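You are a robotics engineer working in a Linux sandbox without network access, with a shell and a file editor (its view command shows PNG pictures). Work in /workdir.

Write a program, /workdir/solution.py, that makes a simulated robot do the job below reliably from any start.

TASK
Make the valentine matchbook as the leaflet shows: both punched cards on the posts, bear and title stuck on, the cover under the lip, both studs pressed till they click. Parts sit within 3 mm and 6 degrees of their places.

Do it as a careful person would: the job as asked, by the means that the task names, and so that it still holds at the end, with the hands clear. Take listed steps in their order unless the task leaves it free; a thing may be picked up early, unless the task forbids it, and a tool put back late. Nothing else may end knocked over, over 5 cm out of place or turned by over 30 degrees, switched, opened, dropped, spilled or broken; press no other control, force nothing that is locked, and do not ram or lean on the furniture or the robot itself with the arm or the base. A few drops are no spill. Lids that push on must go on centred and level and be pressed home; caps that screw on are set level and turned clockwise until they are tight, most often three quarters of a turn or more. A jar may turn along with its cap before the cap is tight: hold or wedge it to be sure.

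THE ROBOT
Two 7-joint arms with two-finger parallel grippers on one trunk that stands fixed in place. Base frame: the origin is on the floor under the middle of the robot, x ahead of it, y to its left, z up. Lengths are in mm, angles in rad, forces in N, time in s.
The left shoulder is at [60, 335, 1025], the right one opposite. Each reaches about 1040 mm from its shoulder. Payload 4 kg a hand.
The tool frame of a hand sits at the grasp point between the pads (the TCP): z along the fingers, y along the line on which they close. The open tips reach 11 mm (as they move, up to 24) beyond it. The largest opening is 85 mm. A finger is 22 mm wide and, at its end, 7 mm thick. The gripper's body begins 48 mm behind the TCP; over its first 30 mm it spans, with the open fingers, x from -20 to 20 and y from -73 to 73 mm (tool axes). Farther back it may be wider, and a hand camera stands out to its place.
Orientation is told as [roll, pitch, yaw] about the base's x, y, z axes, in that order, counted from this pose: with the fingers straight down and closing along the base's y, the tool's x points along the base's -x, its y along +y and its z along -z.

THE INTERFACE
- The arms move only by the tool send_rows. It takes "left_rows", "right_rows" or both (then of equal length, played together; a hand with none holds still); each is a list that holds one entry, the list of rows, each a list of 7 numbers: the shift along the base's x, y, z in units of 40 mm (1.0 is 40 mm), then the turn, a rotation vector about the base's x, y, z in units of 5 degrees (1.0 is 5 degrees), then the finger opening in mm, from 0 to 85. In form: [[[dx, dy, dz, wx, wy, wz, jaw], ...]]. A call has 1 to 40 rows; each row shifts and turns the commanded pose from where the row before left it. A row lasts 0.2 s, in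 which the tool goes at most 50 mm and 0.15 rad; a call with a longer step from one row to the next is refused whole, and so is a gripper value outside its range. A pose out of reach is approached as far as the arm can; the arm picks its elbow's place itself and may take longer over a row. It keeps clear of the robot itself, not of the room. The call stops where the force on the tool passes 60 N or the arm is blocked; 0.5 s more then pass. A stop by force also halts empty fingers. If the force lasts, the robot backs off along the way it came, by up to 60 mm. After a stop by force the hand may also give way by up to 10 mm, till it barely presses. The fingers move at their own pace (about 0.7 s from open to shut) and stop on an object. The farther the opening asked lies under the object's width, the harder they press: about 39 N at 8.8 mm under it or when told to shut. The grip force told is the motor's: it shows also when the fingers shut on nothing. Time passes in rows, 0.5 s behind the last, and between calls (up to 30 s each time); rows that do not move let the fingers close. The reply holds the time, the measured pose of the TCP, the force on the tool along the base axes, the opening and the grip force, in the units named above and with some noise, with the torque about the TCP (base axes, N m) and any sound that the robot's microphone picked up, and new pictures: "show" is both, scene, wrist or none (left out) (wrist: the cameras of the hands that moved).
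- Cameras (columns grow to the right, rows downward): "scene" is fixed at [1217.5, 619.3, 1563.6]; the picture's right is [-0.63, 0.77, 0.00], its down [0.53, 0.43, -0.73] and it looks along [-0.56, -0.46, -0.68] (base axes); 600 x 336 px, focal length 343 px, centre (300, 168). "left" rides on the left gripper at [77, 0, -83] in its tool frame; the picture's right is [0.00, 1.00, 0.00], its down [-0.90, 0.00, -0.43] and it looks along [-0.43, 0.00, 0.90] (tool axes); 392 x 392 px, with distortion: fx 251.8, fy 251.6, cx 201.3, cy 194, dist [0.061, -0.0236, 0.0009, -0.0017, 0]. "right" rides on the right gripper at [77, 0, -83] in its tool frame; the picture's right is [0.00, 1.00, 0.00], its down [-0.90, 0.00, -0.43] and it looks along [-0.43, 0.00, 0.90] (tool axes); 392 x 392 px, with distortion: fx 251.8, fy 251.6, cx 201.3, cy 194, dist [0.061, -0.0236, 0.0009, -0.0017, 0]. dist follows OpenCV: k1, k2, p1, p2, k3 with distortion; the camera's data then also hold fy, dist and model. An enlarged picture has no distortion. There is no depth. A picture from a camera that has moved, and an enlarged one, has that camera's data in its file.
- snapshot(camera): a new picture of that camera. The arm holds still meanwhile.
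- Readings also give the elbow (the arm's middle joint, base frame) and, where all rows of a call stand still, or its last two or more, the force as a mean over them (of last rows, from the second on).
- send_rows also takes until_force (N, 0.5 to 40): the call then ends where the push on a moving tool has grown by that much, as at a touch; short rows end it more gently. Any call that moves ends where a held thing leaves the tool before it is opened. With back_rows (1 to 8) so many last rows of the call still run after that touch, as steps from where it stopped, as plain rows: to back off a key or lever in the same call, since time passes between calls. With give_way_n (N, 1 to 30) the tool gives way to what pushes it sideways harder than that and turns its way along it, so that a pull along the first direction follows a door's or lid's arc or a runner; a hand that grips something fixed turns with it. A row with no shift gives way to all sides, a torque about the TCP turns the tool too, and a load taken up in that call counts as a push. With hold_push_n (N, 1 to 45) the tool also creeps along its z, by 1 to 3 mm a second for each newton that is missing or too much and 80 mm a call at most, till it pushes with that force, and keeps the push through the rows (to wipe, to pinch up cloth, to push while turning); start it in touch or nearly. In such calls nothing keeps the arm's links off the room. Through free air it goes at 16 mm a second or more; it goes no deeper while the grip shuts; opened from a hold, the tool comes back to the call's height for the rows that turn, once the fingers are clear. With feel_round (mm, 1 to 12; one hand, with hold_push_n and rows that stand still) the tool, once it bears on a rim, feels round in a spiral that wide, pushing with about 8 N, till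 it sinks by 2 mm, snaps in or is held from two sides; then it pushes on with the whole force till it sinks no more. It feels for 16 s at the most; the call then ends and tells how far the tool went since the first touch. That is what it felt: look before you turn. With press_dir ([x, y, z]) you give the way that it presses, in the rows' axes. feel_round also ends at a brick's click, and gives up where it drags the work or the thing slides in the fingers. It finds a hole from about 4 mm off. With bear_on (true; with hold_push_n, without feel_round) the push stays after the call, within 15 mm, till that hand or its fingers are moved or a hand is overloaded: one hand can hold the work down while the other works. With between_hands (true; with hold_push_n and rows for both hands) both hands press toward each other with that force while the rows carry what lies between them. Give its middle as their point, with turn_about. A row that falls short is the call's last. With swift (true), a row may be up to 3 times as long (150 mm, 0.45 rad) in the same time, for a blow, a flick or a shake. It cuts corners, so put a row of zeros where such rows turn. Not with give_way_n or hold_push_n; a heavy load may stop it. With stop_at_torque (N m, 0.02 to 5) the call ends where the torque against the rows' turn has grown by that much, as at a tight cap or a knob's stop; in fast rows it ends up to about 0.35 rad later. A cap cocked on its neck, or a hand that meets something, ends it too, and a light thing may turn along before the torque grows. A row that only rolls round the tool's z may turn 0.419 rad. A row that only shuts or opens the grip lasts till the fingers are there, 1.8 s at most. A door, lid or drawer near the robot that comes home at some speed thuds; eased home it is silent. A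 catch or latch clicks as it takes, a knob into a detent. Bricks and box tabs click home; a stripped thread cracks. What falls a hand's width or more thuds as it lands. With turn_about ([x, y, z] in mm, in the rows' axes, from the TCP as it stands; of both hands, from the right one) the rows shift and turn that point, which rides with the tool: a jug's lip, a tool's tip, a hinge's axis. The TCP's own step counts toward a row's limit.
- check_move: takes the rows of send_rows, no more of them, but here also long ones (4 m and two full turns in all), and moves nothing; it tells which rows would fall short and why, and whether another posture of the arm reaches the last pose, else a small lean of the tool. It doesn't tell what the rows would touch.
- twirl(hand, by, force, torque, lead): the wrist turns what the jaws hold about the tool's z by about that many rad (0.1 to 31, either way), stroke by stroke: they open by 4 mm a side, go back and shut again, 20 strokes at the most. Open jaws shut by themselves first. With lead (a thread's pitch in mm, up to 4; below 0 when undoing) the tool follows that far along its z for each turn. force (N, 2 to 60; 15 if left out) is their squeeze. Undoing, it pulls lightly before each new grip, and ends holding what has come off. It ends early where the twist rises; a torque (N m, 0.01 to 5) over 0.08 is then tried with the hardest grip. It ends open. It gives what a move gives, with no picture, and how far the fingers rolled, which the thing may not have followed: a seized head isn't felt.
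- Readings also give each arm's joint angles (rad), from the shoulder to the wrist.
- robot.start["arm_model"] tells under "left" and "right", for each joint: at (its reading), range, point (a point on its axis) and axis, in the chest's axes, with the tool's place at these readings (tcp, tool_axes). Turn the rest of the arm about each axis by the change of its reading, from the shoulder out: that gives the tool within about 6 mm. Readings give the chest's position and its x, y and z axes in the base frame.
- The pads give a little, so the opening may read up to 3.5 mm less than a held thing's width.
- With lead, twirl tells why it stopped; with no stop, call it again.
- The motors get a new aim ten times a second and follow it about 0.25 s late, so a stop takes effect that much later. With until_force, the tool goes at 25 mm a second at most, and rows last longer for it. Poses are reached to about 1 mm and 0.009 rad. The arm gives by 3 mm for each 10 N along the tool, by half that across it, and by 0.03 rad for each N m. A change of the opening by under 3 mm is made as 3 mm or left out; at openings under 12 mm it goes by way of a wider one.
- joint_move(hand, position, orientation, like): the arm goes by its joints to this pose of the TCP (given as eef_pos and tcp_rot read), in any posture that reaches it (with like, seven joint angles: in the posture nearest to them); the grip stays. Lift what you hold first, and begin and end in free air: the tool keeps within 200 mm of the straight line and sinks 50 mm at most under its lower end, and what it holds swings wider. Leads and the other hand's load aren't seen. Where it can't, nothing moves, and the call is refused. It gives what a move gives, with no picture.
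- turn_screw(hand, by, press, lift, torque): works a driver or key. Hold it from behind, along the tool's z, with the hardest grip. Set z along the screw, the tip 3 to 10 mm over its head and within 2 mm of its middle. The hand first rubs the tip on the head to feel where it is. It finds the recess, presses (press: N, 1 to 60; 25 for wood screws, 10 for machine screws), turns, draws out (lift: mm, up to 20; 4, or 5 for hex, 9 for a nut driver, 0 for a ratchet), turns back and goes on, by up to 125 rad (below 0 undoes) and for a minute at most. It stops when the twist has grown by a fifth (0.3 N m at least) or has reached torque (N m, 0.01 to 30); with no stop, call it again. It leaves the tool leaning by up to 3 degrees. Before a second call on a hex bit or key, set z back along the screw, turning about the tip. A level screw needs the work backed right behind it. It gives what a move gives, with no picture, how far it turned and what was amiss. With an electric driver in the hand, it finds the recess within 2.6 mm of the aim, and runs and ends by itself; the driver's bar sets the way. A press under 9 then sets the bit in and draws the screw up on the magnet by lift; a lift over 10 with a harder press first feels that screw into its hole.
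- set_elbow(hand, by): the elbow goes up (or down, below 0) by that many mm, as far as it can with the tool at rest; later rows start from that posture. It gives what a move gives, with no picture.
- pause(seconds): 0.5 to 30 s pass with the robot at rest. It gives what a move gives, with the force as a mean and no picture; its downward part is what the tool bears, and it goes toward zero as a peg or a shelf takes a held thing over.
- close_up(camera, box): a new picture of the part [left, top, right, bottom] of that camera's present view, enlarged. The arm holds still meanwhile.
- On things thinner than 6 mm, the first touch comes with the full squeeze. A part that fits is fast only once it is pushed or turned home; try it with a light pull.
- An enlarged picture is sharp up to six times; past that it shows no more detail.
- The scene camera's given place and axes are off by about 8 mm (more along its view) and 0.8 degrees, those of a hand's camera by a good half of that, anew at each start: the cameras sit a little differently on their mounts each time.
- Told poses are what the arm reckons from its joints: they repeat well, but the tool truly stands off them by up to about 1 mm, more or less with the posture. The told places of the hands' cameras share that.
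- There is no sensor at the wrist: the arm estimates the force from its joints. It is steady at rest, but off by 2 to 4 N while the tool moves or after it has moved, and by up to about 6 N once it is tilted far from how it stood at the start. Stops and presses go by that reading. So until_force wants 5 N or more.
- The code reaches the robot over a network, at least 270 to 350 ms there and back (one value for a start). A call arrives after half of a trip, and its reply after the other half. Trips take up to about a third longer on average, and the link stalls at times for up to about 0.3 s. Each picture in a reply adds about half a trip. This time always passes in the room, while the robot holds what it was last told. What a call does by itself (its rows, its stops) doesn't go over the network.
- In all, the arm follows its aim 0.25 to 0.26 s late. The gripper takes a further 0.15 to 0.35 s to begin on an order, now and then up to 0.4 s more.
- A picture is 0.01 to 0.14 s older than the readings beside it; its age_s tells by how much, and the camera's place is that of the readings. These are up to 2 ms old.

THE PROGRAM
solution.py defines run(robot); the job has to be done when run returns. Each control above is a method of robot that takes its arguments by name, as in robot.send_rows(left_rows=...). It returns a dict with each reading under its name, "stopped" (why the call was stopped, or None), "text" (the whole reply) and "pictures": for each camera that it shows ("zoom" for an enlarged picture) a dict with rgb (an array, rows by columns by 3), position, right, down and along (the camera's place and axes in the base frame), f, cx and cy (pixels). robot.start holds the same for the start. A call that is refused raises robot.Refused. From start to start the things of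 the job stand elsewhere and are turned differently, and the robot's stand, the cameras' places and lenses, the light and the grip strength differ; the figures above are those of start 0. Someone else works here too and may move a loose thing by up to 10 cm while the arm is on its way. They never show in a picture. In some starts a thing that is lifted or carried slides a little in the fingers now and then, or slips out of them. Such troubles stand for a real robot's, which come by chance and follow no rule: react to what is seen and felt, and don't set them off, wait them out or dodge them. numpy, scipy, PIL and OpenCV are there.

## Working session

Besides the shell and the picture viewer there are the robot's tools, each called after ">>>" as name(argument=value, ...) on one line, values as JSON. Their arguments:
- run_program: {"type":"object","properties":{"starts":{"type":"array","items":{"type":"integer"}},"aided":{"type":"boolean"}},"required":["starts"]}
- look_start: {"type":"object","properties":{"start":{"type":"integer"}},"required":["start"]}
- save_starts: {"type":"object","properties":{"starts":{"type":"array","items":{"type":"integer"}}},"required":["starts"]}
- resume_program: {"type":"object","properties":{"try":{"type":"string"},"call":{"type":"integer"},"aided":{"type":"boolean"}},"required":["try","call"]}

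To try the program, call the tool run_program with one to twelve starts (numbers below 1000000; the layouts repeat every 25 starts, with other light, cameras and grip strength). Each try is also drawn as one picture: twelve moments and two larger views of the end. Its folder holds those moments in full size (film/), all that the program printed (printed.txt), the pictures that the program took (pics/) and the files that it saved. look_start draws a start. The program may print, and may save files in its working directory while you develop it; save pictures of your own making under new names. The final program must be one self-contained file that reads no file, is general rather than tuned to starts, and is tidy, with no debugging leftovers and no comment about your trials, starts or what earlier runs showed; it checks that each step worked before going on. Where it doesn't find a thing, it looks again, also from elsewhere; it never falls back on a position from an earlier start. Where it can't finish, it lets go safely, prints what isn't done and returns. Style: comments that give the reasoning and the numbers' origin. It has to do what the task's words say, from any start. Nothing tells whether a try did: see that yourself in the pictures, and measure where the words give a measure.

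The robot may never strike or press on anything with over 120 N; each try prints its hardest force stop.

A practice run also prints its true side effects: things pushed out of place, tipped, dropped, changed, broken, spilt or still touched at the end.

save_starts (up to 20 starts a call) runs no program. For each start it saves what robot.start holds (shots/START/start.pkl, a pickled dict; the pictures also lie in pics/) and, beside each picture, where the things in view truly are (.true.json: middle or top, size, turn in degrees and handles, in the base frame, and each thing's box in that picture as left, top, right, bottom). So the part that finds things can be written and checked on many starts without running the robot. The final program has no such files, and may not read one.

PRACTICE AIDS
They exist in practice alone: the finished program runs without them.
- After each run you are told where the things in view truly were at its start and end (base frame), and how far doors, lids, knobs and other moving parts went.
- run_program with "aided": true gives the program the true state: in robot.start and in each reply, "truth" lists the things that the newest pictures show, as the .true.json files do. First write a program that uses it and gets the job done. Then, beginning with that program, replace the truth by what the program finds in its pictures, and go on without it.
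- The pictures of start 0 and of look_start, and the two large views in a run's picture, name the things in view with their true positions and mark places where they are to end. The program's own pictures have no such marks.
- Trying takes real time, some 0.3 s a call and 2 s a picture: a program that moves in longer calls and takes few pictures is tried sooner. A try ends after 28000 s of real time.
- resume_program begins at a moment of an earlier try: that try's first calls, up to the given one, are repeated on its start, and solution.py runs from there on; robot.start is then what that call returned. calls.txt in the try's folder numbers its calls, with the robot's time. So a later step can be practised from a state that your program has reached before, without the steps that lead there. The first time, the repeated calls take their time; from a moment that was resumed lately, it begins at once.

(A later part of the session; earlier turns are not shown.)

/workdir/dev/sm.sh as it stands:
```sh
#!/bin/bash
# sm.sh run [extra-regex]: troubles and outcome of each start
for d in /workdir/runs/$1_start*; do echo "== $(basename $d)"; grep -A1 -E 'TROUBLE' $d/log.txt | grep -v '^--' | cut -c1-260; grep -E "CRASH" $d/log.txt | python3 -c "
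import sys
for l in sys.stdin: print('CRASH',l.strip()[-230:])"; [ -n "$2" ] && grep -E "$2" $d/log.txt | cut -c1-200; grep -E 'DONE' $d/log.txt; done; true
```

>>> run_program(starts=[62,63,64,66,67,68,69,70], aided=true)

```text
start 62: the program ran to its end; ended at 1122 s after 555 calls; force stops 0; side effects: mb stud0 on the floor; picture: runs/066_start62/film.png
truly, at the start (base frame, mm): blue punched card middle [725.0, 155.0, 771.0], turned 178.0 degrees; pink punched card middle [725.0, -275.0, 771.0], turned -178.0 degrees; padded bear sticker middle [630.0, 138.0, 771.0], turned 180.0 degrees; padded title sticker middle [630.0, -295.0, 771.0], turned 180.0 degrees; red press stud middle [634.0, -9.0, 766.0], turned 163.0 degrees; red press stud middle [758.0, -90.0, 766.0], turned 4.0 degrees; matchbook wrap front cover middle [690.0, -133.0, 768.0], turned to -0.0 degrees (shut 90.0, open 0.0); matchbook wrap spine middle [690.0, -86.0, 768.0], turned to -0.0 degrees (shut 90.0, open 0.0); grey project board middle [685.0, -60.0, 760.0], turned -90.0 degrees; matchbook wrap middle [690.0, -30.0, 768.0], turned 180.0 degrees; matchbook wrap foot fold middle [690.0, 26.0, 768.0], turned to 0.0 degrees (shut 90.0, open 0.0); matchbook wrap lip middle [690.0, 41.0, 768.0], turned to 0.0 degrees (shut 90.0, open 0.0); matchbook leaflet middle [675.0, 463.0, 883.0], turned -95.0 degrees; floral card scrap middle [886.0, -204.0, 756.0], turned -92.0 degrees
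truly, at the end (base frame, mm): blue punched card middle [691.0, -28.0, 770.0], turned -180.0 degrees; padded bear sticker middle [691.0, -38.0, 773.0], turned 179.0 degrees; padded title sticker middle [630.0, -295.0, 771.0], turned 180.0 degrees; red press stud middle [360.0, -120.0, 8.0], turned -110.0 degrees; matchbook leaflet middle [675.0, 463.0, 883.0], turned -95.0 degrees
truly, parts that move: matchbook wrap front cover turns from 90 (shut) to 0 (open) degrees: -0 at the start, -0.4 to 95.8 on the way, 91.9 at the end; matchbook wrap spine turns from 90 (shut) to 0 (open) degrees: -0 at the start, -1.3 to 118.2 on the way, 87.6 at the end; matchbook wrap foot fold turns from 90 (shut) to 0 (open) degrees: 0 at the start, 0 to 115.8 on the way, 92.5 at the end; matchbook wrap lip turns from 90 (shut) to 0 (open) degrees: 0 at the start, -0.9 to 96.4 on the way, 86.1 at the end

start 63: the program ran to its end; ended at 1295 s after 652 calls; force stops 1, the hardest at 66 N; side effects: none; picture: runs/066_start63/film.png
truly, at the start (base frame, mm): blue punched card middle [675.0, 155.0, 771.0], turned 178.0 degrees; pink punched card middle [675.0, -275.0, 771.0], turned -178.0 degrees; padded bear sticker middle [580.0, 138.0, 771.0], turned 180.0 degrees; padded title sticker middle [580.0, -295.0, 771.0], turned 180.0 degrees; red press stud middle [558.0, 25.0, 766.0], turned 20.0 degrees; red press stud middle [575.0, -80.0, 766.0], turned -115.0 degrees; matchbook leaflet middle [649.0, 505.0, 883.0], turned -91.0 degrees; matchbook wrap front cover middle [640.0, -133.0, 768.0], turned to -0.0 degrees (shut 90.0, open 0.0); matchbook wrap spine middle [640.0, -86.0, 768.0], turned to -0.0 degrees (shut 90.0, open 0.0); grey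 project board middle [635.0, -60.0, 760.0], turned -90.0 degrees; matchbook wrap middle [640.0, -30.0, 768.0], turned 180.0 degrees; matchbook wrap foot fold middle [640.0, 26.0, 768.0], turned to 0.0 degrees (shut 90.0, open 0.0); matchbook wrap lip middle [640.0, 41.0, 768.0], turned to 0.0 degrees (shut 90.0, open 0.0); floral card scrap middle [836.0, -204.0, 756.0], turned -92.0 degrees; pink library card middle [835.0, 335.0, 750.0], turned -86.0 degrees; cream library card middle [832.0, 415.0, 750.0], turned -93.0 degrees
truly, at the end (base frame, mm): blue punched card middle [647.0, -5.0, 770.0], turned -178.0 degrees; padded bear sticker middle [647.0, -14.0, 773.0], turned -179.0 degrees; padded title sticker middle [581.0, -295.0, 771.0], turned 180.0 degrees; red press stud middle [566.0, -235.0, 770.0], turned 64.0 degrees; red press stud middle [566.0, -190.0, 770.0], turned -117.0 degrees; matchbook leaflet middle [649.0, 505.0, 883.0], turned -91.0 degrees
truly, parts that move: matchbook wrap front cover turns from 90 (shut) to 0 (open) degrees: -0 at the start, -0 to 96.1 on the way, 89 at the end; matchbook wrap spine turns from 90 (shut) to 0 (open) degrees: -0 at the start, -2.1 to 118.4 on the way, 84.9 at the end; matchbook wrap foot fold turns from 90 (shut) to 0 (open) degrees: 0 at the start, 0 to 112.3 on the way, 72.9 at the end; matchbook wrap lip turns from 90 (shut) to 0 (open) degrees: 0 at the start, 0 to 97 on the way, 80.4 at the end; punch lever turns from 0 (shut) to 13 (open) degrees: -0 at the start, -0 to -0 on the way, -0 at the end; punch plunger slides from 0 (shut) to 7 (open) mm: -0 at the start, -0 to -0 on the way, -0 at the end

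start 64: the program ran to its end; ended at 1229 s after 594 calls; force stops 3, the hardest at 84 N; side effects: none; picture: runs/066_start64/film.png
truly, at the start (base frame, mm): blue punched card middle [725.0, 55.0, 771.0], turned 178.0 degrees; pink punched card middle [725.0, -375.0, 771.0], turned -178.0 degrees; padded bear sticker middle [630.0, 39.0, 771.0], turned -180.0 degrees; padded title sticker middle [630.0, -395.0, 771.0], turned -180.0 degrees; red press stud middle [797.0, -336.0, 758.0], turned -55.0 degrees; red press stud middle [620.0, -85.0, 766.0], turned 143.0 degrees; matchbook wrap front cover middle [690.0, -233.0, 768.0], turned to -0.0 degrees (shut 90.0, open 0.0); matchbook wrap spine middle [690.0, -185.0, 768.0], turned to -0.0 degrees (shut 90.0, open 0.0); grey project board middle [685.0, -160.0, 760.0], turned -90.0 degrees; matchbook wrap middle [690.0, -130.0, 768.0], turned -180.0 degrees; matchbook wrap foot fold middle [690.0, -74.0, 768.0], turned to 0.0 degrees (shut 90.0, open 0.0); matchbook wrap lip middle [690.0, -59.0, 768.0], turned to 0.0 degrees (shut 90.0, open 0.0); matchbook leaflet middle [686.0, 386.0, 883.0], turned -88.0 degrees
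truly, at the end (base frame, mm): blue punched card middle [769.0, -112.0, 762.0], turned -158.0 degrees; pink punched card middle [769.0, -112.0, 763.0], turned -158.0 degrees; padded bear sticker middle [773.0, -121.0, 765.0], turned -159.0 degrees; padded title sticker middle [630.0, -398.0, 771.0], turned 180.0 degrees; red press stud middle [615.0, -293.0, 770.0], turned 5.0 degrees; red press stud middle [814.0, -9.0, 757.0], turned -76.0 degrees; matchbook leaflet middle [686.0, 386.0, 883.0], turned -88.0 degrees
truly, parts that move: matchbook wrap front cover turns from 90 (shut) to 0 (open) degrees: -0 at the start, -0.1 to 95.4 on the way, 53.8 at the end; matchbook wrap spine turns from 90 (shut) to 0 (open) degrees: -0 at the start, -1.5 to 118.7 on the way, 43.2 at the end; matchbook wrap foot fold turns from 90 (shut) to 0 (open) degrees: 0 at the start, 0 to 109.4 on the way, 67.8 at the end; matchbook wrap lip turns from 90 (shut) to 0 (open) degrees: 0 at the start, 0 to 96 on the way, 61.6 at the end

start 66: the program ran to its end; ended at 1183 s after 602 calls; force stops 1, the hardest at 60 N; side effects: none; picture: runs/066_start66/film.png
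truly, at the start (base frame, mm): blue punched card middle [625.0, 155.0, 771.0], turned 178.0 degrees; pink punched card middle [625.0, -275.0, 771.0], turned -178.0 degrees; padded bear sticker middle [530.0, 138.0, 771.0], turned 180.0 degrees; padded title sticker middle [530.0, -295.0, 771.0], turned 180.0 degrees; red press stud middle [562.0, -198.0, 766.0], turned -81.0 degrees; red press stud middle [476.0, -76.0, 758.0], turned 137.0 degrees; matchbook wrap front cover middle [590.0, -133.0, 768.0], turned to -0.0 degrees (shut 90.0, open 0.0); matchbook wrap spine middle [590.0, -86.0, 768.0], turned to -0.0 degrees (shut 90.0, open 0.0); grey project board middle [585.0, -60.0, 760.0], turned -90.0 degrees; matchbook wrap middle [590.0, -30.0, 768.0], turned 180.0 degrees; matchbook leaflet middle [573.0, 442.0, 883.0], turned -87.0 degrees; matchbook wrap foot fold middle [590.0, 26.0, 768.0], turned to 0.0 degrees (shut 90.0, open 0.0); matchbook wrap lip middle [590.0, 41.0, 768.0], turned to 0.0 degrees (shut 90.0, open 0.0); floral card scrap middle [786.0, -204.0, 756.0], turned -92.0 degrees
truly, at the end (base frame, mm): blue punched card middle [614.0, 27.0, 770.0], turned -104.0 degrees; pink punched card middle [614.0, 27.0, 771.0], turned -104.0 degrees; padded bear sticker middle [624.0, 24.0, 773.0], turned -104.0 degrees; padded title sticker middle [530.0, -295.0, 771.0], turned 180.0 degrees; red press stud middle [516.0, -235.0, 770.0], turned 120.0 degrees; matchbook leaflet middle [573.0, 442.0, 883.0], turned -87.0 degrees; word sticker middle [746.0, -455.0, 751.0], turned -90.0 degrees
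truly, parts that move: matchbook wrap front cover turns from 90 (shut) to 0 (open) degrees: -0 at the start, -0 to 96.4 on the way, 53.8 at the end; matchbook wrap spine turns from 90 (shut) to 0 (open) degrees: -0 at the start, -2.2 to 118.5 on the way, 40.8 at the end; matchbook wrap foot fold turns from 90 (shut) to 0 (open) degrees: 0 at the start, -0.7 to 113.2 on the way, 80.6 at the end; matchbook wrap lip turns from 90 (shut) to 0 (open) degrees: 0 at the start, -0.9 to 95.4 on the way, 56.6 at the end; punch lever turns from 0 (shut) to 13 (open) degrees: -0 at the start, -0 to -0 on the way, -0 at the end

start 67: the program ran to its end; ended at 209 s after 94 calls; force stops 0; side effects: none; picture: runs/066_start67/film.png
truly, at the start (base frame, mm): blue punched card middle [675.0, 155.0, 771.0], turned 178.0 degrees; pink punched card middle [675.0, -275.0, 771.0], turned -178.0 degrees; padded bear sticker middle [580.0, 139.0, 771.0], turned -180.0 degrees; padded title sticker middle [580.0, -295.0, 771.0], turned -180.0 degrees; red press stud middle [521.0, -173.0, 758.0], turned -172.0 degrees; red press stud middle [585.0, -190.0, 765.0], turned 88.0 degrees; matchbook wrap lip middle [640.0, 41.0, 768.0], turned to 0.0 degrees (shut 90.0, open 0.0); matchbook wrap foot fold middle [640.0, 26.0, 768.0], turned to 0.0 degrees (shut 90.0, open 0.0); matchbook wrap front cover middle [640.0, -133.0, 768.0], turned to -0.0 degrees (shut 90.0, open 0.0); matchbook wrap spine middle [640.0, -85.0, 768.0], turned to -0.0 degrees (shut 90.0, open 0.0); matchbook wrap middle [640.0, -30.0, 768.0], turned -180.0 degrees; grey project board middle [635.0, -60.0, 760.0], turned -90.0 degrees; matchbook leaflet middle [610.0, 485.0, 883.0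], turned -90.0 degrees; pink library card middle [835.0, 335.0, 750.0], turned -86.0 degrees
truly, at the end (base frame, mm): blue punched card middle [675.0, 155.0, 771.0], turned 178.0 degrees; pink punched card middle [675.0, -275.0, 771.0], turned -178.0 degrees; padded bear sticker middle [580.0, 139.0, 771.0], turned 180.0 degrees; padded title sticker middle [580.0, -295.0, 771.0], turned 180.0 degrees; red press stud middle [528.0, -233.0, 758.0], turned -45.0 degrees; red press stud middle [585.0, -190.0, 765.0], turned 88.0 degrees; matchbook wrap front cover middle [640.0, -133.0, 769.0], turned to -0.0 degrees (shut 90.0, open 0.0); matchbook wrap spine middle [640.0, -85.0, 769.0], turned to 0.2 degrees (shut 90.0, open 0.0); grey project board middle [635.0, -60.0, 760.0], turned -90.0 degrees; matchbook wrap middle [640.0, -30.0, 768.0], turned 180.0 degrees; matchbook wrap foot fold middle [640.0, 27.0, 769.0], turned to 0.1 degrees (shut 90.0, open 0.0); matchbook wrap lip middle [640.0, 42.0, 769.0], turned to 0.0 degrees (shut 90.0, open 0.0); floral card scrap middle [836.0, -203.0, 756.0], turned -92.0 degrees; matchbook leaflet middle [610.0, 485.0, 883.0], turned -90.0 degrees; word sticker middle [796.0, -455.0, 751.0], turned -90.0 degrees; word sticker middle [815.0, -455.0, 751.0], turned -90.0 degrees
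truly, parts that move: matchbook wrap lip turns from 90 (shut) to 0 (open) degrees: 0 at the start, 0 to 0 on the way, 0 at the end; matchbook wrap foot fold turns from 90 (shut) to 0 (open) degrees: 0 at the start, 0 to 0.1 on the way, 0.1 at the end; matchbook wrap front cover turns from 90 (shut) to 0 (open) degrees: -0 at the start, -0 to -0 on the way, -0 at the end; matchbook wrap spine turns from 90 (shut) to 0 (open) degrees: -0 at the start, -0 to 0.2 on the way, 0.2 at the end

start 68: the program ran to its end; ended at 1210 s after 627 calls; force stops 0; side effects: none; picture: runs/066_start68/film.png
truly, at the start (base frame, mm): blue punched card middle [675.0, 205.0, 771.0], turned 178.0 degrees; pink punched card middle [675.0, -225.0, 771.0], turned -178.0 degrees; padded bear sticker middle [580.0, 189.0, 771.0], turned -180.0 degrees; padded title sticker middle [580.0, -245.0, 771.0], turned -180.0 degrees; red press stud middle [579.0, 95.0, 766.0], turned -22.0 degrees; red press stud middle [536.0, -163.0, 766.0], turned -56.0 degrees; matchbook leaflet middle [643.0, 527.0, 883.0], turned -91.0 degrees; matchbook wrap spine middle [640.0, -35.0, 768.0], turned to -0.0 degrees (shut 90.0, open 0.0); matchbook wrap front cover middle [640.0, -83.0, 768.0], turned to -0.0 degrees (shut 90.0, open 0.0); matchbook wrap middle [640.0, 20.0, 768.0], turned -180.0 degrees; matchbook wrap lip middle [640.0, 91.0, 768.0], turned to 0.0 degrees (shut 90.0, open 0.0); grey project board middle [635.0, -10.0, 760.0], turned -90.0 degrees; matchbook wrap foot fold middle [640.0, 76.0, 768.0], turned to 0.0 degrees (shut 90.0, open 0.0)
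truly, at the end (base frame, mm): padded title sticker middle [641.0, -14.0, 777.0], turned 180.0 degrees; red press stud middle [660.0, 64.0, 780.0], turned -63.0 degrees; matchbook leaflet middle [643.0, 527.0, 883.0], turned -91.0 degrees
truly, parts that move: matchbook wrap spine turns from 90 (shut) to 0 (open) degrees: -0 at the start, -2 to 119.1 on the way, 86.8 at the end; matchbook wrap front cover turns from 90 (shut) to 0 (open) degrees: -0 at the start, -0 to 96 on the way, 92.7 at the end; matchbook wrap lip turns from 90 (shut) to 0 (open) degrees: 0 at the start, 0 to 90.1 on the way, 76.6 at the end; matchbook wrap foot fold turns from 90 (shut) to 0 (open) degrees: 0 at the start, 0 to 113.3 on the way, 101.2 at the end; punch lever turns from 0 (shut) to 13 (open) degrees: -0 at the start, -0 to -0 on the way, -0 at the end; heart matchbook cover turns from 0 (shut) to 165 (open) degrees: -0 at the start, -0 to -0 on the way, -0 at the end; cow print matchbook cover turns from 0 (shut) to 165 (open) degrees: 165.2 at the start, 165.2 to 165.2 on the way, 165.2 at the end

start 69: the program ran to its end; ended at 1287 s after 690 calls; force stops 0; side effects: none; picture: runs/066_start69/film.png
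truly, at the start (base frame, mm): blue punched card middle [725.0, 255.0, 771.0], turned 178.0 degrees; pink punched card middle [725.0, -175.0, 771.0], turned -178.0 degrees; padded bear sticker middle [630.0, 238.0, 771.0], turned 180.0 degrees; padded title sticker middle [630.0, -195.0, 771.0], turned 180.0 degrees; red press stud middle [671.0, -92.0, 766.0], turned -107.0 degrees; red press stud middle [632.0, -2.0, 766.0], turned 155.0 degrees; matchbook wrap front cover middle [690.0, -33.0, 768.0], turned to -0.0 degrees (shut 90.0, open 0.0); matchbook wrap spine middle [690.0, 14.0, 768.0], turned to -0.0 degrees (shut 90.0, open 0.0); grey project board middle [685.0, 40.0, 760.0], turned -90.0 degrees; matchbook wrap middle [690.0, 70.0, 768.0], turned 180.0 degrees; matchbook wrap foot fold middle [690.0, 126.0, 768.0], turned to 0.0 degrees (shut 90.0, open 0.0); matchbook wrap lip middle [690.0, 141.0, 768.0], turned to 0.0 degrees (shut 90.0, open 0.0)
truly, at the end (base frame, mm): padded title sticker middle [691.0, 42.0, 777.0], turned 180.0 degrees; red press stud middle [675.0, 119.0, 780.0], turned -105.0 degrees; red press stud middle [711.0, 119.0, 780.0], turned -25.0 degrees; matchbook leaflet middle [671.0, 596.0, 883.0], turned -86.0 degrees
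truly, parts that move: matchbook wrap front cover turns from 90 (shut) to 0 (open) degrees: -0 at the start, -0.8 to 98.4 on the way, 96.7 at the end; matchbook wrap spine turns from 90 (shut) to 0 (open) degrees: -0 at the start, -1.5 to 119.1 on the way, 82.8 at the end; matchbook wrap foot fold turns from 90 (shut) to 0 (open) degrees: 0 at the start, 0 to 113 on the way, 101.3 at the end; matchbook wrap lip turns from 90 (shut) to 0 (open) degrees: 0 at the start, 0 to 95.5 on the way, 76.7 at the end; heart matchbook cover turns from 0 (shut) to 165 (open) degrees: -0 at the start, -0 to -0 on the way, -0 at the end

start 70: the program ran to its end; ended at 1583 s after 825 calls; force stops 0; side effects: mb title is still touched; picture: runs/066_start70/film.png
truly, at the start (base frame, mm): blue punched card middle [725.0, 155.0, 771.0], turned 178.0 degrees; pink punched card middle [725.0, -275.0, 771.0], turned -178.0 degrees; padded bear sticker middle [630.0, 138.0, 771.0], turned 180.0 degrees; padded title sticker middle [630.0, -295.0, 771.0], turned 180.0 degrees; red press stud middle [577.0, -54.0, 758.0], turned -126.0 degrees; matchbook wrap front cover middle [690.0, -133.0, 768.0], turned to -0.0 degrees (shut 90.0, open 0.0); matchbook wrap spine middle [690.0, -86.0, 768.0], turned to -0.0 degrees (shut 90.0, open 0.0); grey project board middle [685.0, -60.0, 760.0], turned -90.0 degrees; matchbook leaflet middle [688.0, 465.0, 883.0], turned -85.0 degrees; matchbook wrap middle [690.0, -30.0, 768.0], turned 180.0 degrees; matchbook wrap foot fold middle [690.0, 26.0, 768.0], turned to 0.0 degrees (shut 90.0, open 0.0); matchbook wrap lip middle [690.0, 41.0, 768.0], turned to 0.0 degrees (shut 90.0, open 0.0)
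truly, at the end (base frame, mm): padded title sticker middle [480.0, -428.0, 1081.0], turned -180.0 degrees; red press stud middle [677.0, 17.0, 780.0], turned -77.0 degrees; matchbook leaflet middle [688.0, 465.0, 883.0], turned -85.0 degrees
truly, parts that move: matchbook wrap front cover turns from 90 (shut) to 0 (open) degrees: -0 at the start, -1.6 to 95.7 on the way, 91 at the end; matchbook wrap spine turns from 90 (shut) to 0 (open) degrees: -0 at the start, -1.7 to 118.6 on the way, 88.5 at the end; matchbook wrap foot fold turns from 90 (shut) to 0 (open) degrees: 0 at the start, 0 to 115.6 on the way, 101.3 at the end; matchbook wrap lip turns from 90 (shut) to 0 (open) degrees: 0 at the start, 0 to 84.4 on the way, 76.5 at the end; heart matchbook cover turns from 0 (shut) to 165 (open) degrees: -0 at the start, -0 to -0 on the way, -0 at the end
```

```bash
cd /workdir; dev/sm.sh 066 "HINGE (end|lip down)"
```

```text
== 066_start62
148.7 TROUBLE forced drop parked 0.85
148.7    TRUE red press stud:[613, -190, 773] y147.0 t42 | red press stud:[758, -90, 766] y4.0 t0
361.2 TROUBLE forced drop pink 0.78
361.2    TRUE bear sticker:[630, 138, 771] y180.0 t0 | blue card:[689, -28, 770] y-179.0 t0 | pink card:[695, -68, 771] y-179.0 t0 | title sticker:[630, -295, 771] y180.0 t0
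792.4 TROUBLE forced drop stud1 0.62
792.4    TRUE red press stud:[616, -191, 770] y-135.0 t0 | red press stud:[676, -91, 776] y10.0 t0
942.6 TROUBLE forced drop stud2 0.70
942.6    TRUE red press stud:[553, -16, 757] y40.0 t90 | red press stud:[709, 13, 780] y9.0 t0
970.7 TROUBLE no stud is to be seen where one should be
970.7    TRUE red press stud:[360, -120, 8] y-110.0 t180 | red press stud:[709, 13, 780] y9.0 t0
989.0 TROUBLE no stud is to be seen where one should be
989.0    TRUE red press stud:[360, -120, 8] y-110.0 t180 | red press stud:[709, 13, 780] y9.0 t0
1007.9 TROUBLE no stud is to be seen where one should be
1007.9    TRUE red press stud:[360, -120, 8] y-110.0 t180 | red press stud:[709, 13, 780] y9.0 t0
1027.2 TROUBLE no stud is to be seen where one should be
1027.2    TRUE red press stud:[360, -120, 8] y-110.0 t180 | red press stud:[709, 13, 780] y9.0 t0
1046.1 TROUBLE no stud is to be seen where one should be
1046.1    TRUE red press stud:[360, -120, 8] y-110.0 t180 | red press stud:[709, 13, 780] y9.0 t0
1064.5 TROUBLE no stud is to be seen where one should be
1064.5    TRUE red press stud:[360, -120, 8] y-110.0 t180 | red press stud:[709, 13, 780] y9.0 t0
1084.3 TROUBLE no stud is to be seen where one should be
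1084.3    TRUE red press stud:[360, -120, 8] y-110.0 t180 | red press stud:[709, 13, 780] y9.0 t0
1103.0 TROUBLE no stud is to be seen where one should be
1103.0    TRUE red press stud:[360, -120, 8] y-110.0 t180 | red press stud:[709, 13, 780] y9.0 t0
CRASH 1115.4 CRASH make:1752>persist:1701>fasten:1660>gather_studs:1646 GiveUp('a stud cannot be found or stood up')
769.0    HINGE lip down spine 88.6 cover 92.7 foot 85.5 lip 96.4 | [691.0, -30.0, 768.0] y-180.0 t0
== 066_start63
163.2 TROUBLE forced drop parked 0.41
163.2    TRUE red press stud:[558, 25, 766] y20.0 t0 | red press stud:[571, -140, 766] y-117.0 t0
435.4 TROUBLE forced drop bear 0.52
435.4    TRUE bear sticker:[641, 68, 767] y180.0 t13 | blue card:[641, -30, 770] y-180.0 t0 | pink card:[640, -29, 771] y-180.0 t0 | title sticker:[580, -295, 771] y180.0 t0
722.9 TROUBLE forced drop stud1 0.52
722.9    TRUE red press stud:[566, -190, 770] y-117.0 t0 | red press stud:[601, -84, 766] y177.0 t166
796.2 TROUBLE the right hand was stopped: stopped in row 3 (right hand): the force on the tool passed its limit at 66 N (the readings are from after the stop) (hand on the other arm); the commanded pose is now the measured one
796.2    TRUE red press stud:[566, -190, 770] y-117.0 t0 | red press stud:[586, -91, 806] y-144.0 t98
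934.8 TROUBLE a post's mouth is not to be seen
934.8    TRUE red press stud:[566, -190, 770] y-117.0 t0 | red press stud:[660, -10, 789] y84.0 t2
993.8 TROUBLE a post's mouth is not to be seen
993.8    TRUE red press stud:[566, -190, 770] y-117.0 t0 | red press stud:[659, -9, 789] y83.0 t2
1136.8 TROUBLE a post's mouth is not to be seen
1136.8    TRUE red press stud:[566, -190, 770] y-117.0 t0 | red press stud:[660, -10, 789] y65.0 t1
1195.8 TROUBLE a post's mouth is not to be seen
1195.8    TRUE red press stud:[566, -190, 770] y-117.0 t0 | red press stud:[660, -11, 790] y65.0 t2
1254.7 TROUBLE a post's mouth is not to be seen
1254.7    TRUE red press stud:[566, -190, 770] y-117.0 t0 | red press stud:[660, -10, 789] y65.0 t0
CRASH 1266.8 CRASH make:1752>persist:1702 GiveUp('gave up after 6 tries')
680.5    HINGE lip down spine 87.5 cover 93.6 foot 101.9 lip 79.9 | [642.0, -31.0, 768.0] y180.0 t0
694.5    HINGE lip down spine 87.4 cover 93.7 foot 106.1 lip 74.6 | [642.0, -31.0, 768.0] y180.0 t0
697.6    HINGE lip down spine 87.3 cover 93.8 foot 98.4 lip 83.9 | [642.0, -31.0, 768.0] y180.0 t0
700.7    HINGE lip down spine 87.4 cover 93.9 foot 89.7 lip 96.0 | [642.0, -31.0, 768.0] y180.0 t0
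== 066_start64
156.8 TROUBLE forced drop parked 0.79
156.8    TRUE red press stud:[628, -271, 765] y34.0 t90
173.2 TROUBLE no stud is to be seen where one should be
173.2    TRUE red press stud:[646, -207, 765] y40.0 t90
259.7 TROUBLE no stud is to be seen where one should be
259.7    TRUE red press stud:[615, -290, 770] y5.0 t0 | red press stud:[646, -207, 765] y40.0 t90
462.5 TROUBLE forced drop bear 0.79
462.5    TRUE bear sticker:[691, -97, 773] y-180.0 t0 | blue card:[691, -128, 770] y-180.0 t0 | pink card:[690, -127, 771] y-179.0 t0 | title sticker:[630, -395, 771] y-180.0 t0
802.2 TROUBLE forced drop stud1 0.97
802.2    TRUE red press stud:[616, -289, 770] y5.0 t0 | red press stud:[721, -105, 781] y-18.0 t91
817.4 TROUBLE the right hand was stopped: stopped in row 21 (right hand): the force on the tool passed its limit at 60 N (the readings are from after the stop) (hand on the other arm); the commanded pose is now the measured one
817.4    TRUE red press stud:[616, -289, 770] y5.0 t0 | red press stud:[738, -94, 782] y-14.0 t91
832.7 TROUBLE no stud is to be seen where one should be
832.7    TRUE red press stud:[616, -289, 770] y5.0 t0 | red press stud:[738, -95, 782] y-14.0 t91
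858.6 TROUBLE no stud is to be seen where one should be
858.6    TRUE red press stud:[616, -289, 770] y5.0 t0 | red press stud:[738, -95, 782] y-14.0 t91
871.1 TROUBLE the right arm did not reach the pose asked of it
871.1    TRUE red press stud:[616, -289, 770] y5.0 t0 | red press stud:[738, -95, 782] y-14.0 t91
884.3 TROUBLE no stud is to be seen where one should be
884.3    TRUE red press stud:[616, -289, 770] y5.0 t0 | red press stud:[738, -95, 782] y-14.0 t91
903.5 TROUBLE no stud is to be seen where one should be
903.5    TRUE red press stud:[616, -289, 770] y5.0 t0 | red press stud:[738, -95, 782] y-14.0 t91
923.6 TROUBLE no stud is to be seen where one should be
923.6    TRUE red press stud:[616, -289, 770] y5.0 t0 | red press stud:[738, -95, 782] y-14.0 t91
943.9 TROUBLE no stud is to be seen where one should be
943.9    TRUE red press stud:[616, -289, 770] y5.0 t0 | red press stud:[738, -95, 782] y-14.0 t91
956.5 TROUBLE the right arm did not reach the pose asked of it
956.5    TRUE red press stud:[616, -289, 770] y5.0 t0 | red press stud:[738, -95, 782] y-14.0 t91
970.9 TROUBLE no stud is to be seen where one should be
970.9    TRUE red press stud:[616, -289, 770] y5.0 t0 | red press stud:[738, -95, 782] y-14.0 t91
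991.6 TROUBLE no stud is to be seen where one should be
991.6    TRUE red press stud:[616, -289, 770] y5.0 t0 | red press stud:[737, -95, 782] y-14.0 t91
1011.9 TROUBLE no stud is to be seen where one should be
1011.9    TRUE red press stud:[616, -289, 770] y5.0 t0 | red press stud:[737, -94, 782] y-14.0 t91
1030.2 TROUBLE the right hand was stopped: stopped in row 22 (right hand): the force on the tool passed its limit at 84 N (the readings are from after the stop) (hand on the other arm); the commanded pose is now the measured one
1030.2    TRUE red press stud:[615, -292, 770] y5.0 t0 | red press stud:[814, -9, 757] y-76.0 t92
1041.8 TROUBLE the right arm did not reach the pose asked of it
1041.8    TRUE red press stud:[615, -292, 770] y5.0 t0 | red press stud:[814, -9, 757] y-76.0 t92
1056.1 TROUBLE no stud is to be seen where one should be
1056.1    TRUE red press stud:[615, -292, 770] y5.0 t0 | red press stud:[814, -9, 757] y-76.0 t92
1075.3 TROUBLE no stud is to be seen where one should be
1075.3    TRUE red press stud:[615, -292, 770] y5.0 t0 | red press stud:[814, -9, 757] y-76.0 t92
1101.6 TROUBLE no stud is to be seen where one should be
1101.6    TRUE red press stud:[615, -292, 770] y5.0 t0 | red press stud:[814, -9, 757] y-76.0 t92
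1114.8 TROUBLE the right arm did not reach the pose asked of it
1114.8    TRUE red press stud:[615, -292, 770] y5.0 t0 | red press stud:[814, -9, 757] y-76.0 t92
1135.4 TROUBLE no stud is to be seen where one should be
1135.4    TRUE red press stud:[615, -292, 770] y5.0 t0 | red press stud:[814, -9, 757] y-76.0 t92
1154.7 TROUBLE no stud is to be seen where one should be
1154.7    TRUE red press stud:[615, -292, 770] y5.0 t0 | red press stud:[814, -9, 757] y-76.0 t92
1172.5 TROUBLE the right hand was stopped: stopped in row 19 (right hand): the force on the tool passed its limit at 60 N (the readings are from after the stop); the commanded pose is now the measured one
1172.5    TRUE red press stud:[615, -292, 770] y5.0 t0 | red press stud:[814, -9, 757] y-76.0 t92
1202.0 TROUBLE a post's mouth is not to be seen
1202.0    TRUE red press stud:[710, -110, 790] y5.0 t0 | red press stud:[814, -9, 757] y-76.0 t92
CRASH 1214.0 CRASH make:1752>persist:1702 GiveUp('gave up after 6 tries')
750.4    HINGE lip down spine 89.8 cover 91.3 foot 101.4 lip 80.4 | [693.0, -129.0, 768.0] y-180.0 t0
764.6    HINGE lip down spine 89.8 cover 91.3 foot 101.8 lip 80.0 | [693.0, -129.0, 768.0] y-180.0 t0
767.9    HINGE lip down spine 89.8 cover 91.3 foot 101.7 lip 80.0 | [693.0, -129.0, 768.0] y-180.0 t0
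771.2    HINGE lip down spine 89.8 cover 91.3 foot 100.5 lip 81.5 | [693.0, -129.0, 768.0] y-180.0 t0
774.5    HINGE lip down spine 89.9 cover 91.3 foot 89.7 lip 96.0 | [693.0, -129.0, 768.0] y-180.0 t0
777.5    HINGE lip down spine 89.9 cover 91.3 foot 89.7 lip 96.0 | [693.0, -129.0, 768.0] y-180.0 t0
== 066_start66
146.7 TROUBLE forced drop parked 0.83
146.7    TRUE red press stud:[548, -242, 765] y51.0 t90 | red press stud:[562, -198, 766] y-81.0 t0
355.6 TROUBLE forced drop blue 0.57
355.6    TRUE bear sticker:[530, 138, 771] y180.0 t0 | blue card:[603, 42, 771] y180.0 t11 | pink card:[625, -275, 771] y-178.0 t0 | title sticker:[530, -295, 771] y180.0 t0
703.9 TROUBLE forced drop stud1 0.48
703.9    TRUE red press stud:[457, -123, 753] y168.0 t0 | red press stud:[516, -190, 770] y-81.0 t0
733.7 TROUBLE the right hand was stopped: stopped in row 1 (right hand): the force on the tool passed its limit at 60 N (the readings are from after the stop); the commanded pose is now the measured one
733.7    TRUE red press stud:[457, -123, 759] y168.0 t6 | red press stud:[516, -190, 770] y-81.0 t0
865.3 TROUBLE a post's mouth is not to be seen
865.3    TRUE red press stud:[610, -10, 793] y-78.0 t31
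967.6 TROUBLE a post's mouth is not to be seen
967.6    TRUE red press stud:[609, -9, 789] y121.0 t0
1026.5 TROUBLE a post's mouth is not to be seen
1026.5    TRUE red press stud:[610, -9, 790] y120.0 t0
1085.1 TROUBLE a post's mouth is not to be seen
1085.1    TRUE red press stud:[609, -9, 790] y120.0 t0
1143.6 TROUBLE a post's mouth is not to be seen
1143.6    TRUE red press stud:[609, -8, 790] y121.0 t0
CRASH 1155.8 CRASH make:1752>persist:1702 GiveUp('gave up after 6 tries')
675.8    HINGE lip down spine 88.5 cover 92.6 foot 100.6 lip 81.4 | [590.0, -29.0, 768.0] y180.0 t0
679.0    HINGE lip down spine 88.5 cover 92.6 foot 100.5 lip 81.4 | [590.0, -29.0, 768.0] y180.0 t0
682.2    HINGE lip down spine 88.5 cover 92.6 foot 89.5 lip 95.0 | [590.0, -29.0, 768.0] y180.0 t0
== 066_start67
147.2 TROUBLE forced drop parked 0.66
147.2    TRUE red press stud:[528, -233, 758] y-45.0 t180 | red press stud:[585, -190, 765] y88.0 t90
173.7 TROUBLE the right arm did not reach the pose asked of it
173.7    TRUE red press stud:[528, -233, 758] y-45.0 t180 | red press stud:[585, -190, 765] y88.0 t90
201.5 TROUBLE the right arm did not reach the pose asked of it
201.5    TRUE red press stud:[585, -190, 765] y88.0 t90
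CRASH 206.4 CRASH make:1752>gather_studs:1651>survey:1446>overview:1464>travel:711 Failure('the right arm did not reach the pose asked of it')
== 066_start68
143.1 TROUBLE forced drop parked 0.47
143.1    TRUE red press stud:[554, -164, 766] y-62.0 t0 | red press stud:[579, 95, 766] y-22.0 t0
358.8 TROUBLE forced drop pink 0.51
358.8    TRUE bear sticker:[580, 189, 771] y-180.0 t0 | blue card:[640, 22, 770] y-179.0 t0 | pink card:[655, -93, 770] y-177.0 t0 | title sticker:[580, -245, 771] y-180.0 t0
657.7 TROUBLE forced drop stud1 0.11
657.7    TRUE red press stud:[566, -139, 770] y-63.0 t0 | red press stud:[579, -147, 765] y-21.0 t90
692.3 TROUBLE no stud is to be seen where one should be
692.3    TRUE red press stud:[566, -140, 770] y-63.0 t0 | red press stud:[579, -147, 765] y-21.0 t90
800.2 TROUBLE forced drop stud2 0.61
800.2    TRUE red press stud:[573, -82, 767] y50.0 t134 | red press stud:[658, 64, 780] y-63.0 t0
849.2 TROUBLE no stud is to be seen where one should be
849.2    TRUE red press stud:[572, -26, 765] y-1.0 t90 | red press stud:[658, 64, 780] y-63.0 t0
992.5 TROUBLE forced drop title 0.12
992.5    TRUE title sticker:[628, -246, 759] y-180.0 t0
1053.5 TROUBLE forced drop title 0.32
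1053.5    TRUE title sticker:[617, -246, 766] y180.0 t14
638.0    HINGE lip down spine 89.5 cover 91.7 foot 92.6 lip 90.1 | [640.0, 21.0, 768.0] y180.0 t0
1188.2    HINGE end spine 86.8 cover 92.7 foot 101.2 lip 76.6 | [641.0, 21.0, 768.0] y179.0 t0
1188.2 DONE
== 066_start69
145.0 TROUBLE forced drop parked 0.86
145.0    TRUE red press stud:[616, -171, 765] y175.0 t90 | red press stud:[671, -92, 766] y-107.0 t0
362.9 TROUBLE forced drop pink 0.83
362.9    TRUE bear sticker:[630, 238, 771] y180.0 t0 | blue card:[690, 71, 770] y-180.0 t0 | pink card:[694, 35, 771] y179.0 t0 | title sticker:[630, -195, 771] y180.0 t0
776.5 TROUBLE forced drop stud1 0.15
776.5    TRUE red press stud:[616, -90, 770] y-107.0 t0 | red press stud:[763, -130, 765] y-104.0 t90
927.5 TROUBLE forced drop stud2 0.84
927.5    TRUE red press stud:[665, 65, 784] y-107.0 t1 | red press stud:[710, 118, 780] y-25.0 t0
1083.2 TROUBLE forced drop title 0.13
1083.2    TRUE title sticker:[678, -196, 759] y-180.0 t0
1141.5 TROUBLE something slipped out of the right hand
1141.5    TRUE title sticker:[678, -197, 759] y-180.0 t0
1185.8 TROUBLE forced drop title 0.85
1185.8    TRUE title sticker:[638, -196, 771] y-179.0 t0
750.0    HINGE lip down spine 89.9 cover 91.3 foot 98.1 lip 84.3 | [692.0, 71.0, 768.0] y180.0 t0
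753.1    HINGE lip down spine 89.9 cover 91.3 foot 98.0 lip 84.4 | [692.0, 71.0, 768.0] y180.0 t0
756.2    HINGE lip down spine 89.9 cover 91.3 foot 89.6 lip 95.5 | [692.0, 71.0, 768.0] y180.0 t0
1276.2    HINGE end spine 82.8 cover 96.7 foot 101.3 lip 76.7 | [692.0, 76.0, 768.0] y179.0 t0
1276.2 DONE
== 066_start70
148.7 TROUBLE forced drop parked 0.42
148.7    TRUE red press stud:[614, -118, 766] y-32.0 t180 | red press stud:[802, 34, 758] y-85.0 t126
495.4 TROUBLE forced drop pink 0.69
495.4    TRUE bear sticker:[630, 139, 771] y180.0 t0 | blue card:[690, -28, 770] y180.0 t0 | pink card:[698, -83, 771] y180.0 t1 | title sticker:[630, -295, 771] y180.0 t0
614.9 TROUBLE something slipped out of the right hand
614.9    TRUE bear sticker:[630, 138, 771] y180.0 t0 | blue card:[690, -28, 770] y-180.0 t0 | pink card:[693, -68, 771] y-179.0 t0 | title sticker:[630, -295, 771] y180.0 t0
984.7 TROUBLE forced drop stud1 0.42
984.7    TRUE red press stud:[616, -189, 770] y13.0 t0 | red press stud:[638, -90, 765] y132.0 t90
1139.3 TROUBLE forced drop stud2 0.66
1139.3    TRUE red press stud:[643, -61, 766] y166.0 t180 | red press stud:[713, 18, 780] y101.0 t0
1201.2 TROUBLE no stud is to be seen where one should be
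1201.2    TRUE red press stud:[622, -123, 765] y180.0 t90 | red press stud:[713, 18, 780] y101.0 t0
1360.8 TROUBLE forced drop title 0.37
1360.8    TRUE title sticker:[682, -235, 759] y180.0 t0
1419.5 TROUBLE the right hand did not get a grip
1419.5    TRUE title sticker:[682, -235, 759] y180.0 t0
1460.7 TROUBLE the right hand did not get a grip
1460.7    TRUE title sticker:[684, -235, 759] y179.0 t0
1497.9 TROUBLE something slipped out of the right hand
1497.9    TRUE title sticker:[683, -235, 759] y179.0 t0
1535.7 TROUBLE something slipped out of the right hand
1535.7    TRUE title sticker:[689, -235, 759] y179.0 t0
1572.7 TROUBLE something slipped out of the right hand
1572.7    TRUE title sticker:[689, -234, 759] y179.0 t0
CRASH 1575.4 CRASH make:1752>persist:1702 GiveUp('gave up after 6 tries')
962.8    HINGE lip down spine 88.4 cover 92.8 foot 97.9 lip 84.4 | [694.0, -27.0, 768.0] y-178.0 t0
```

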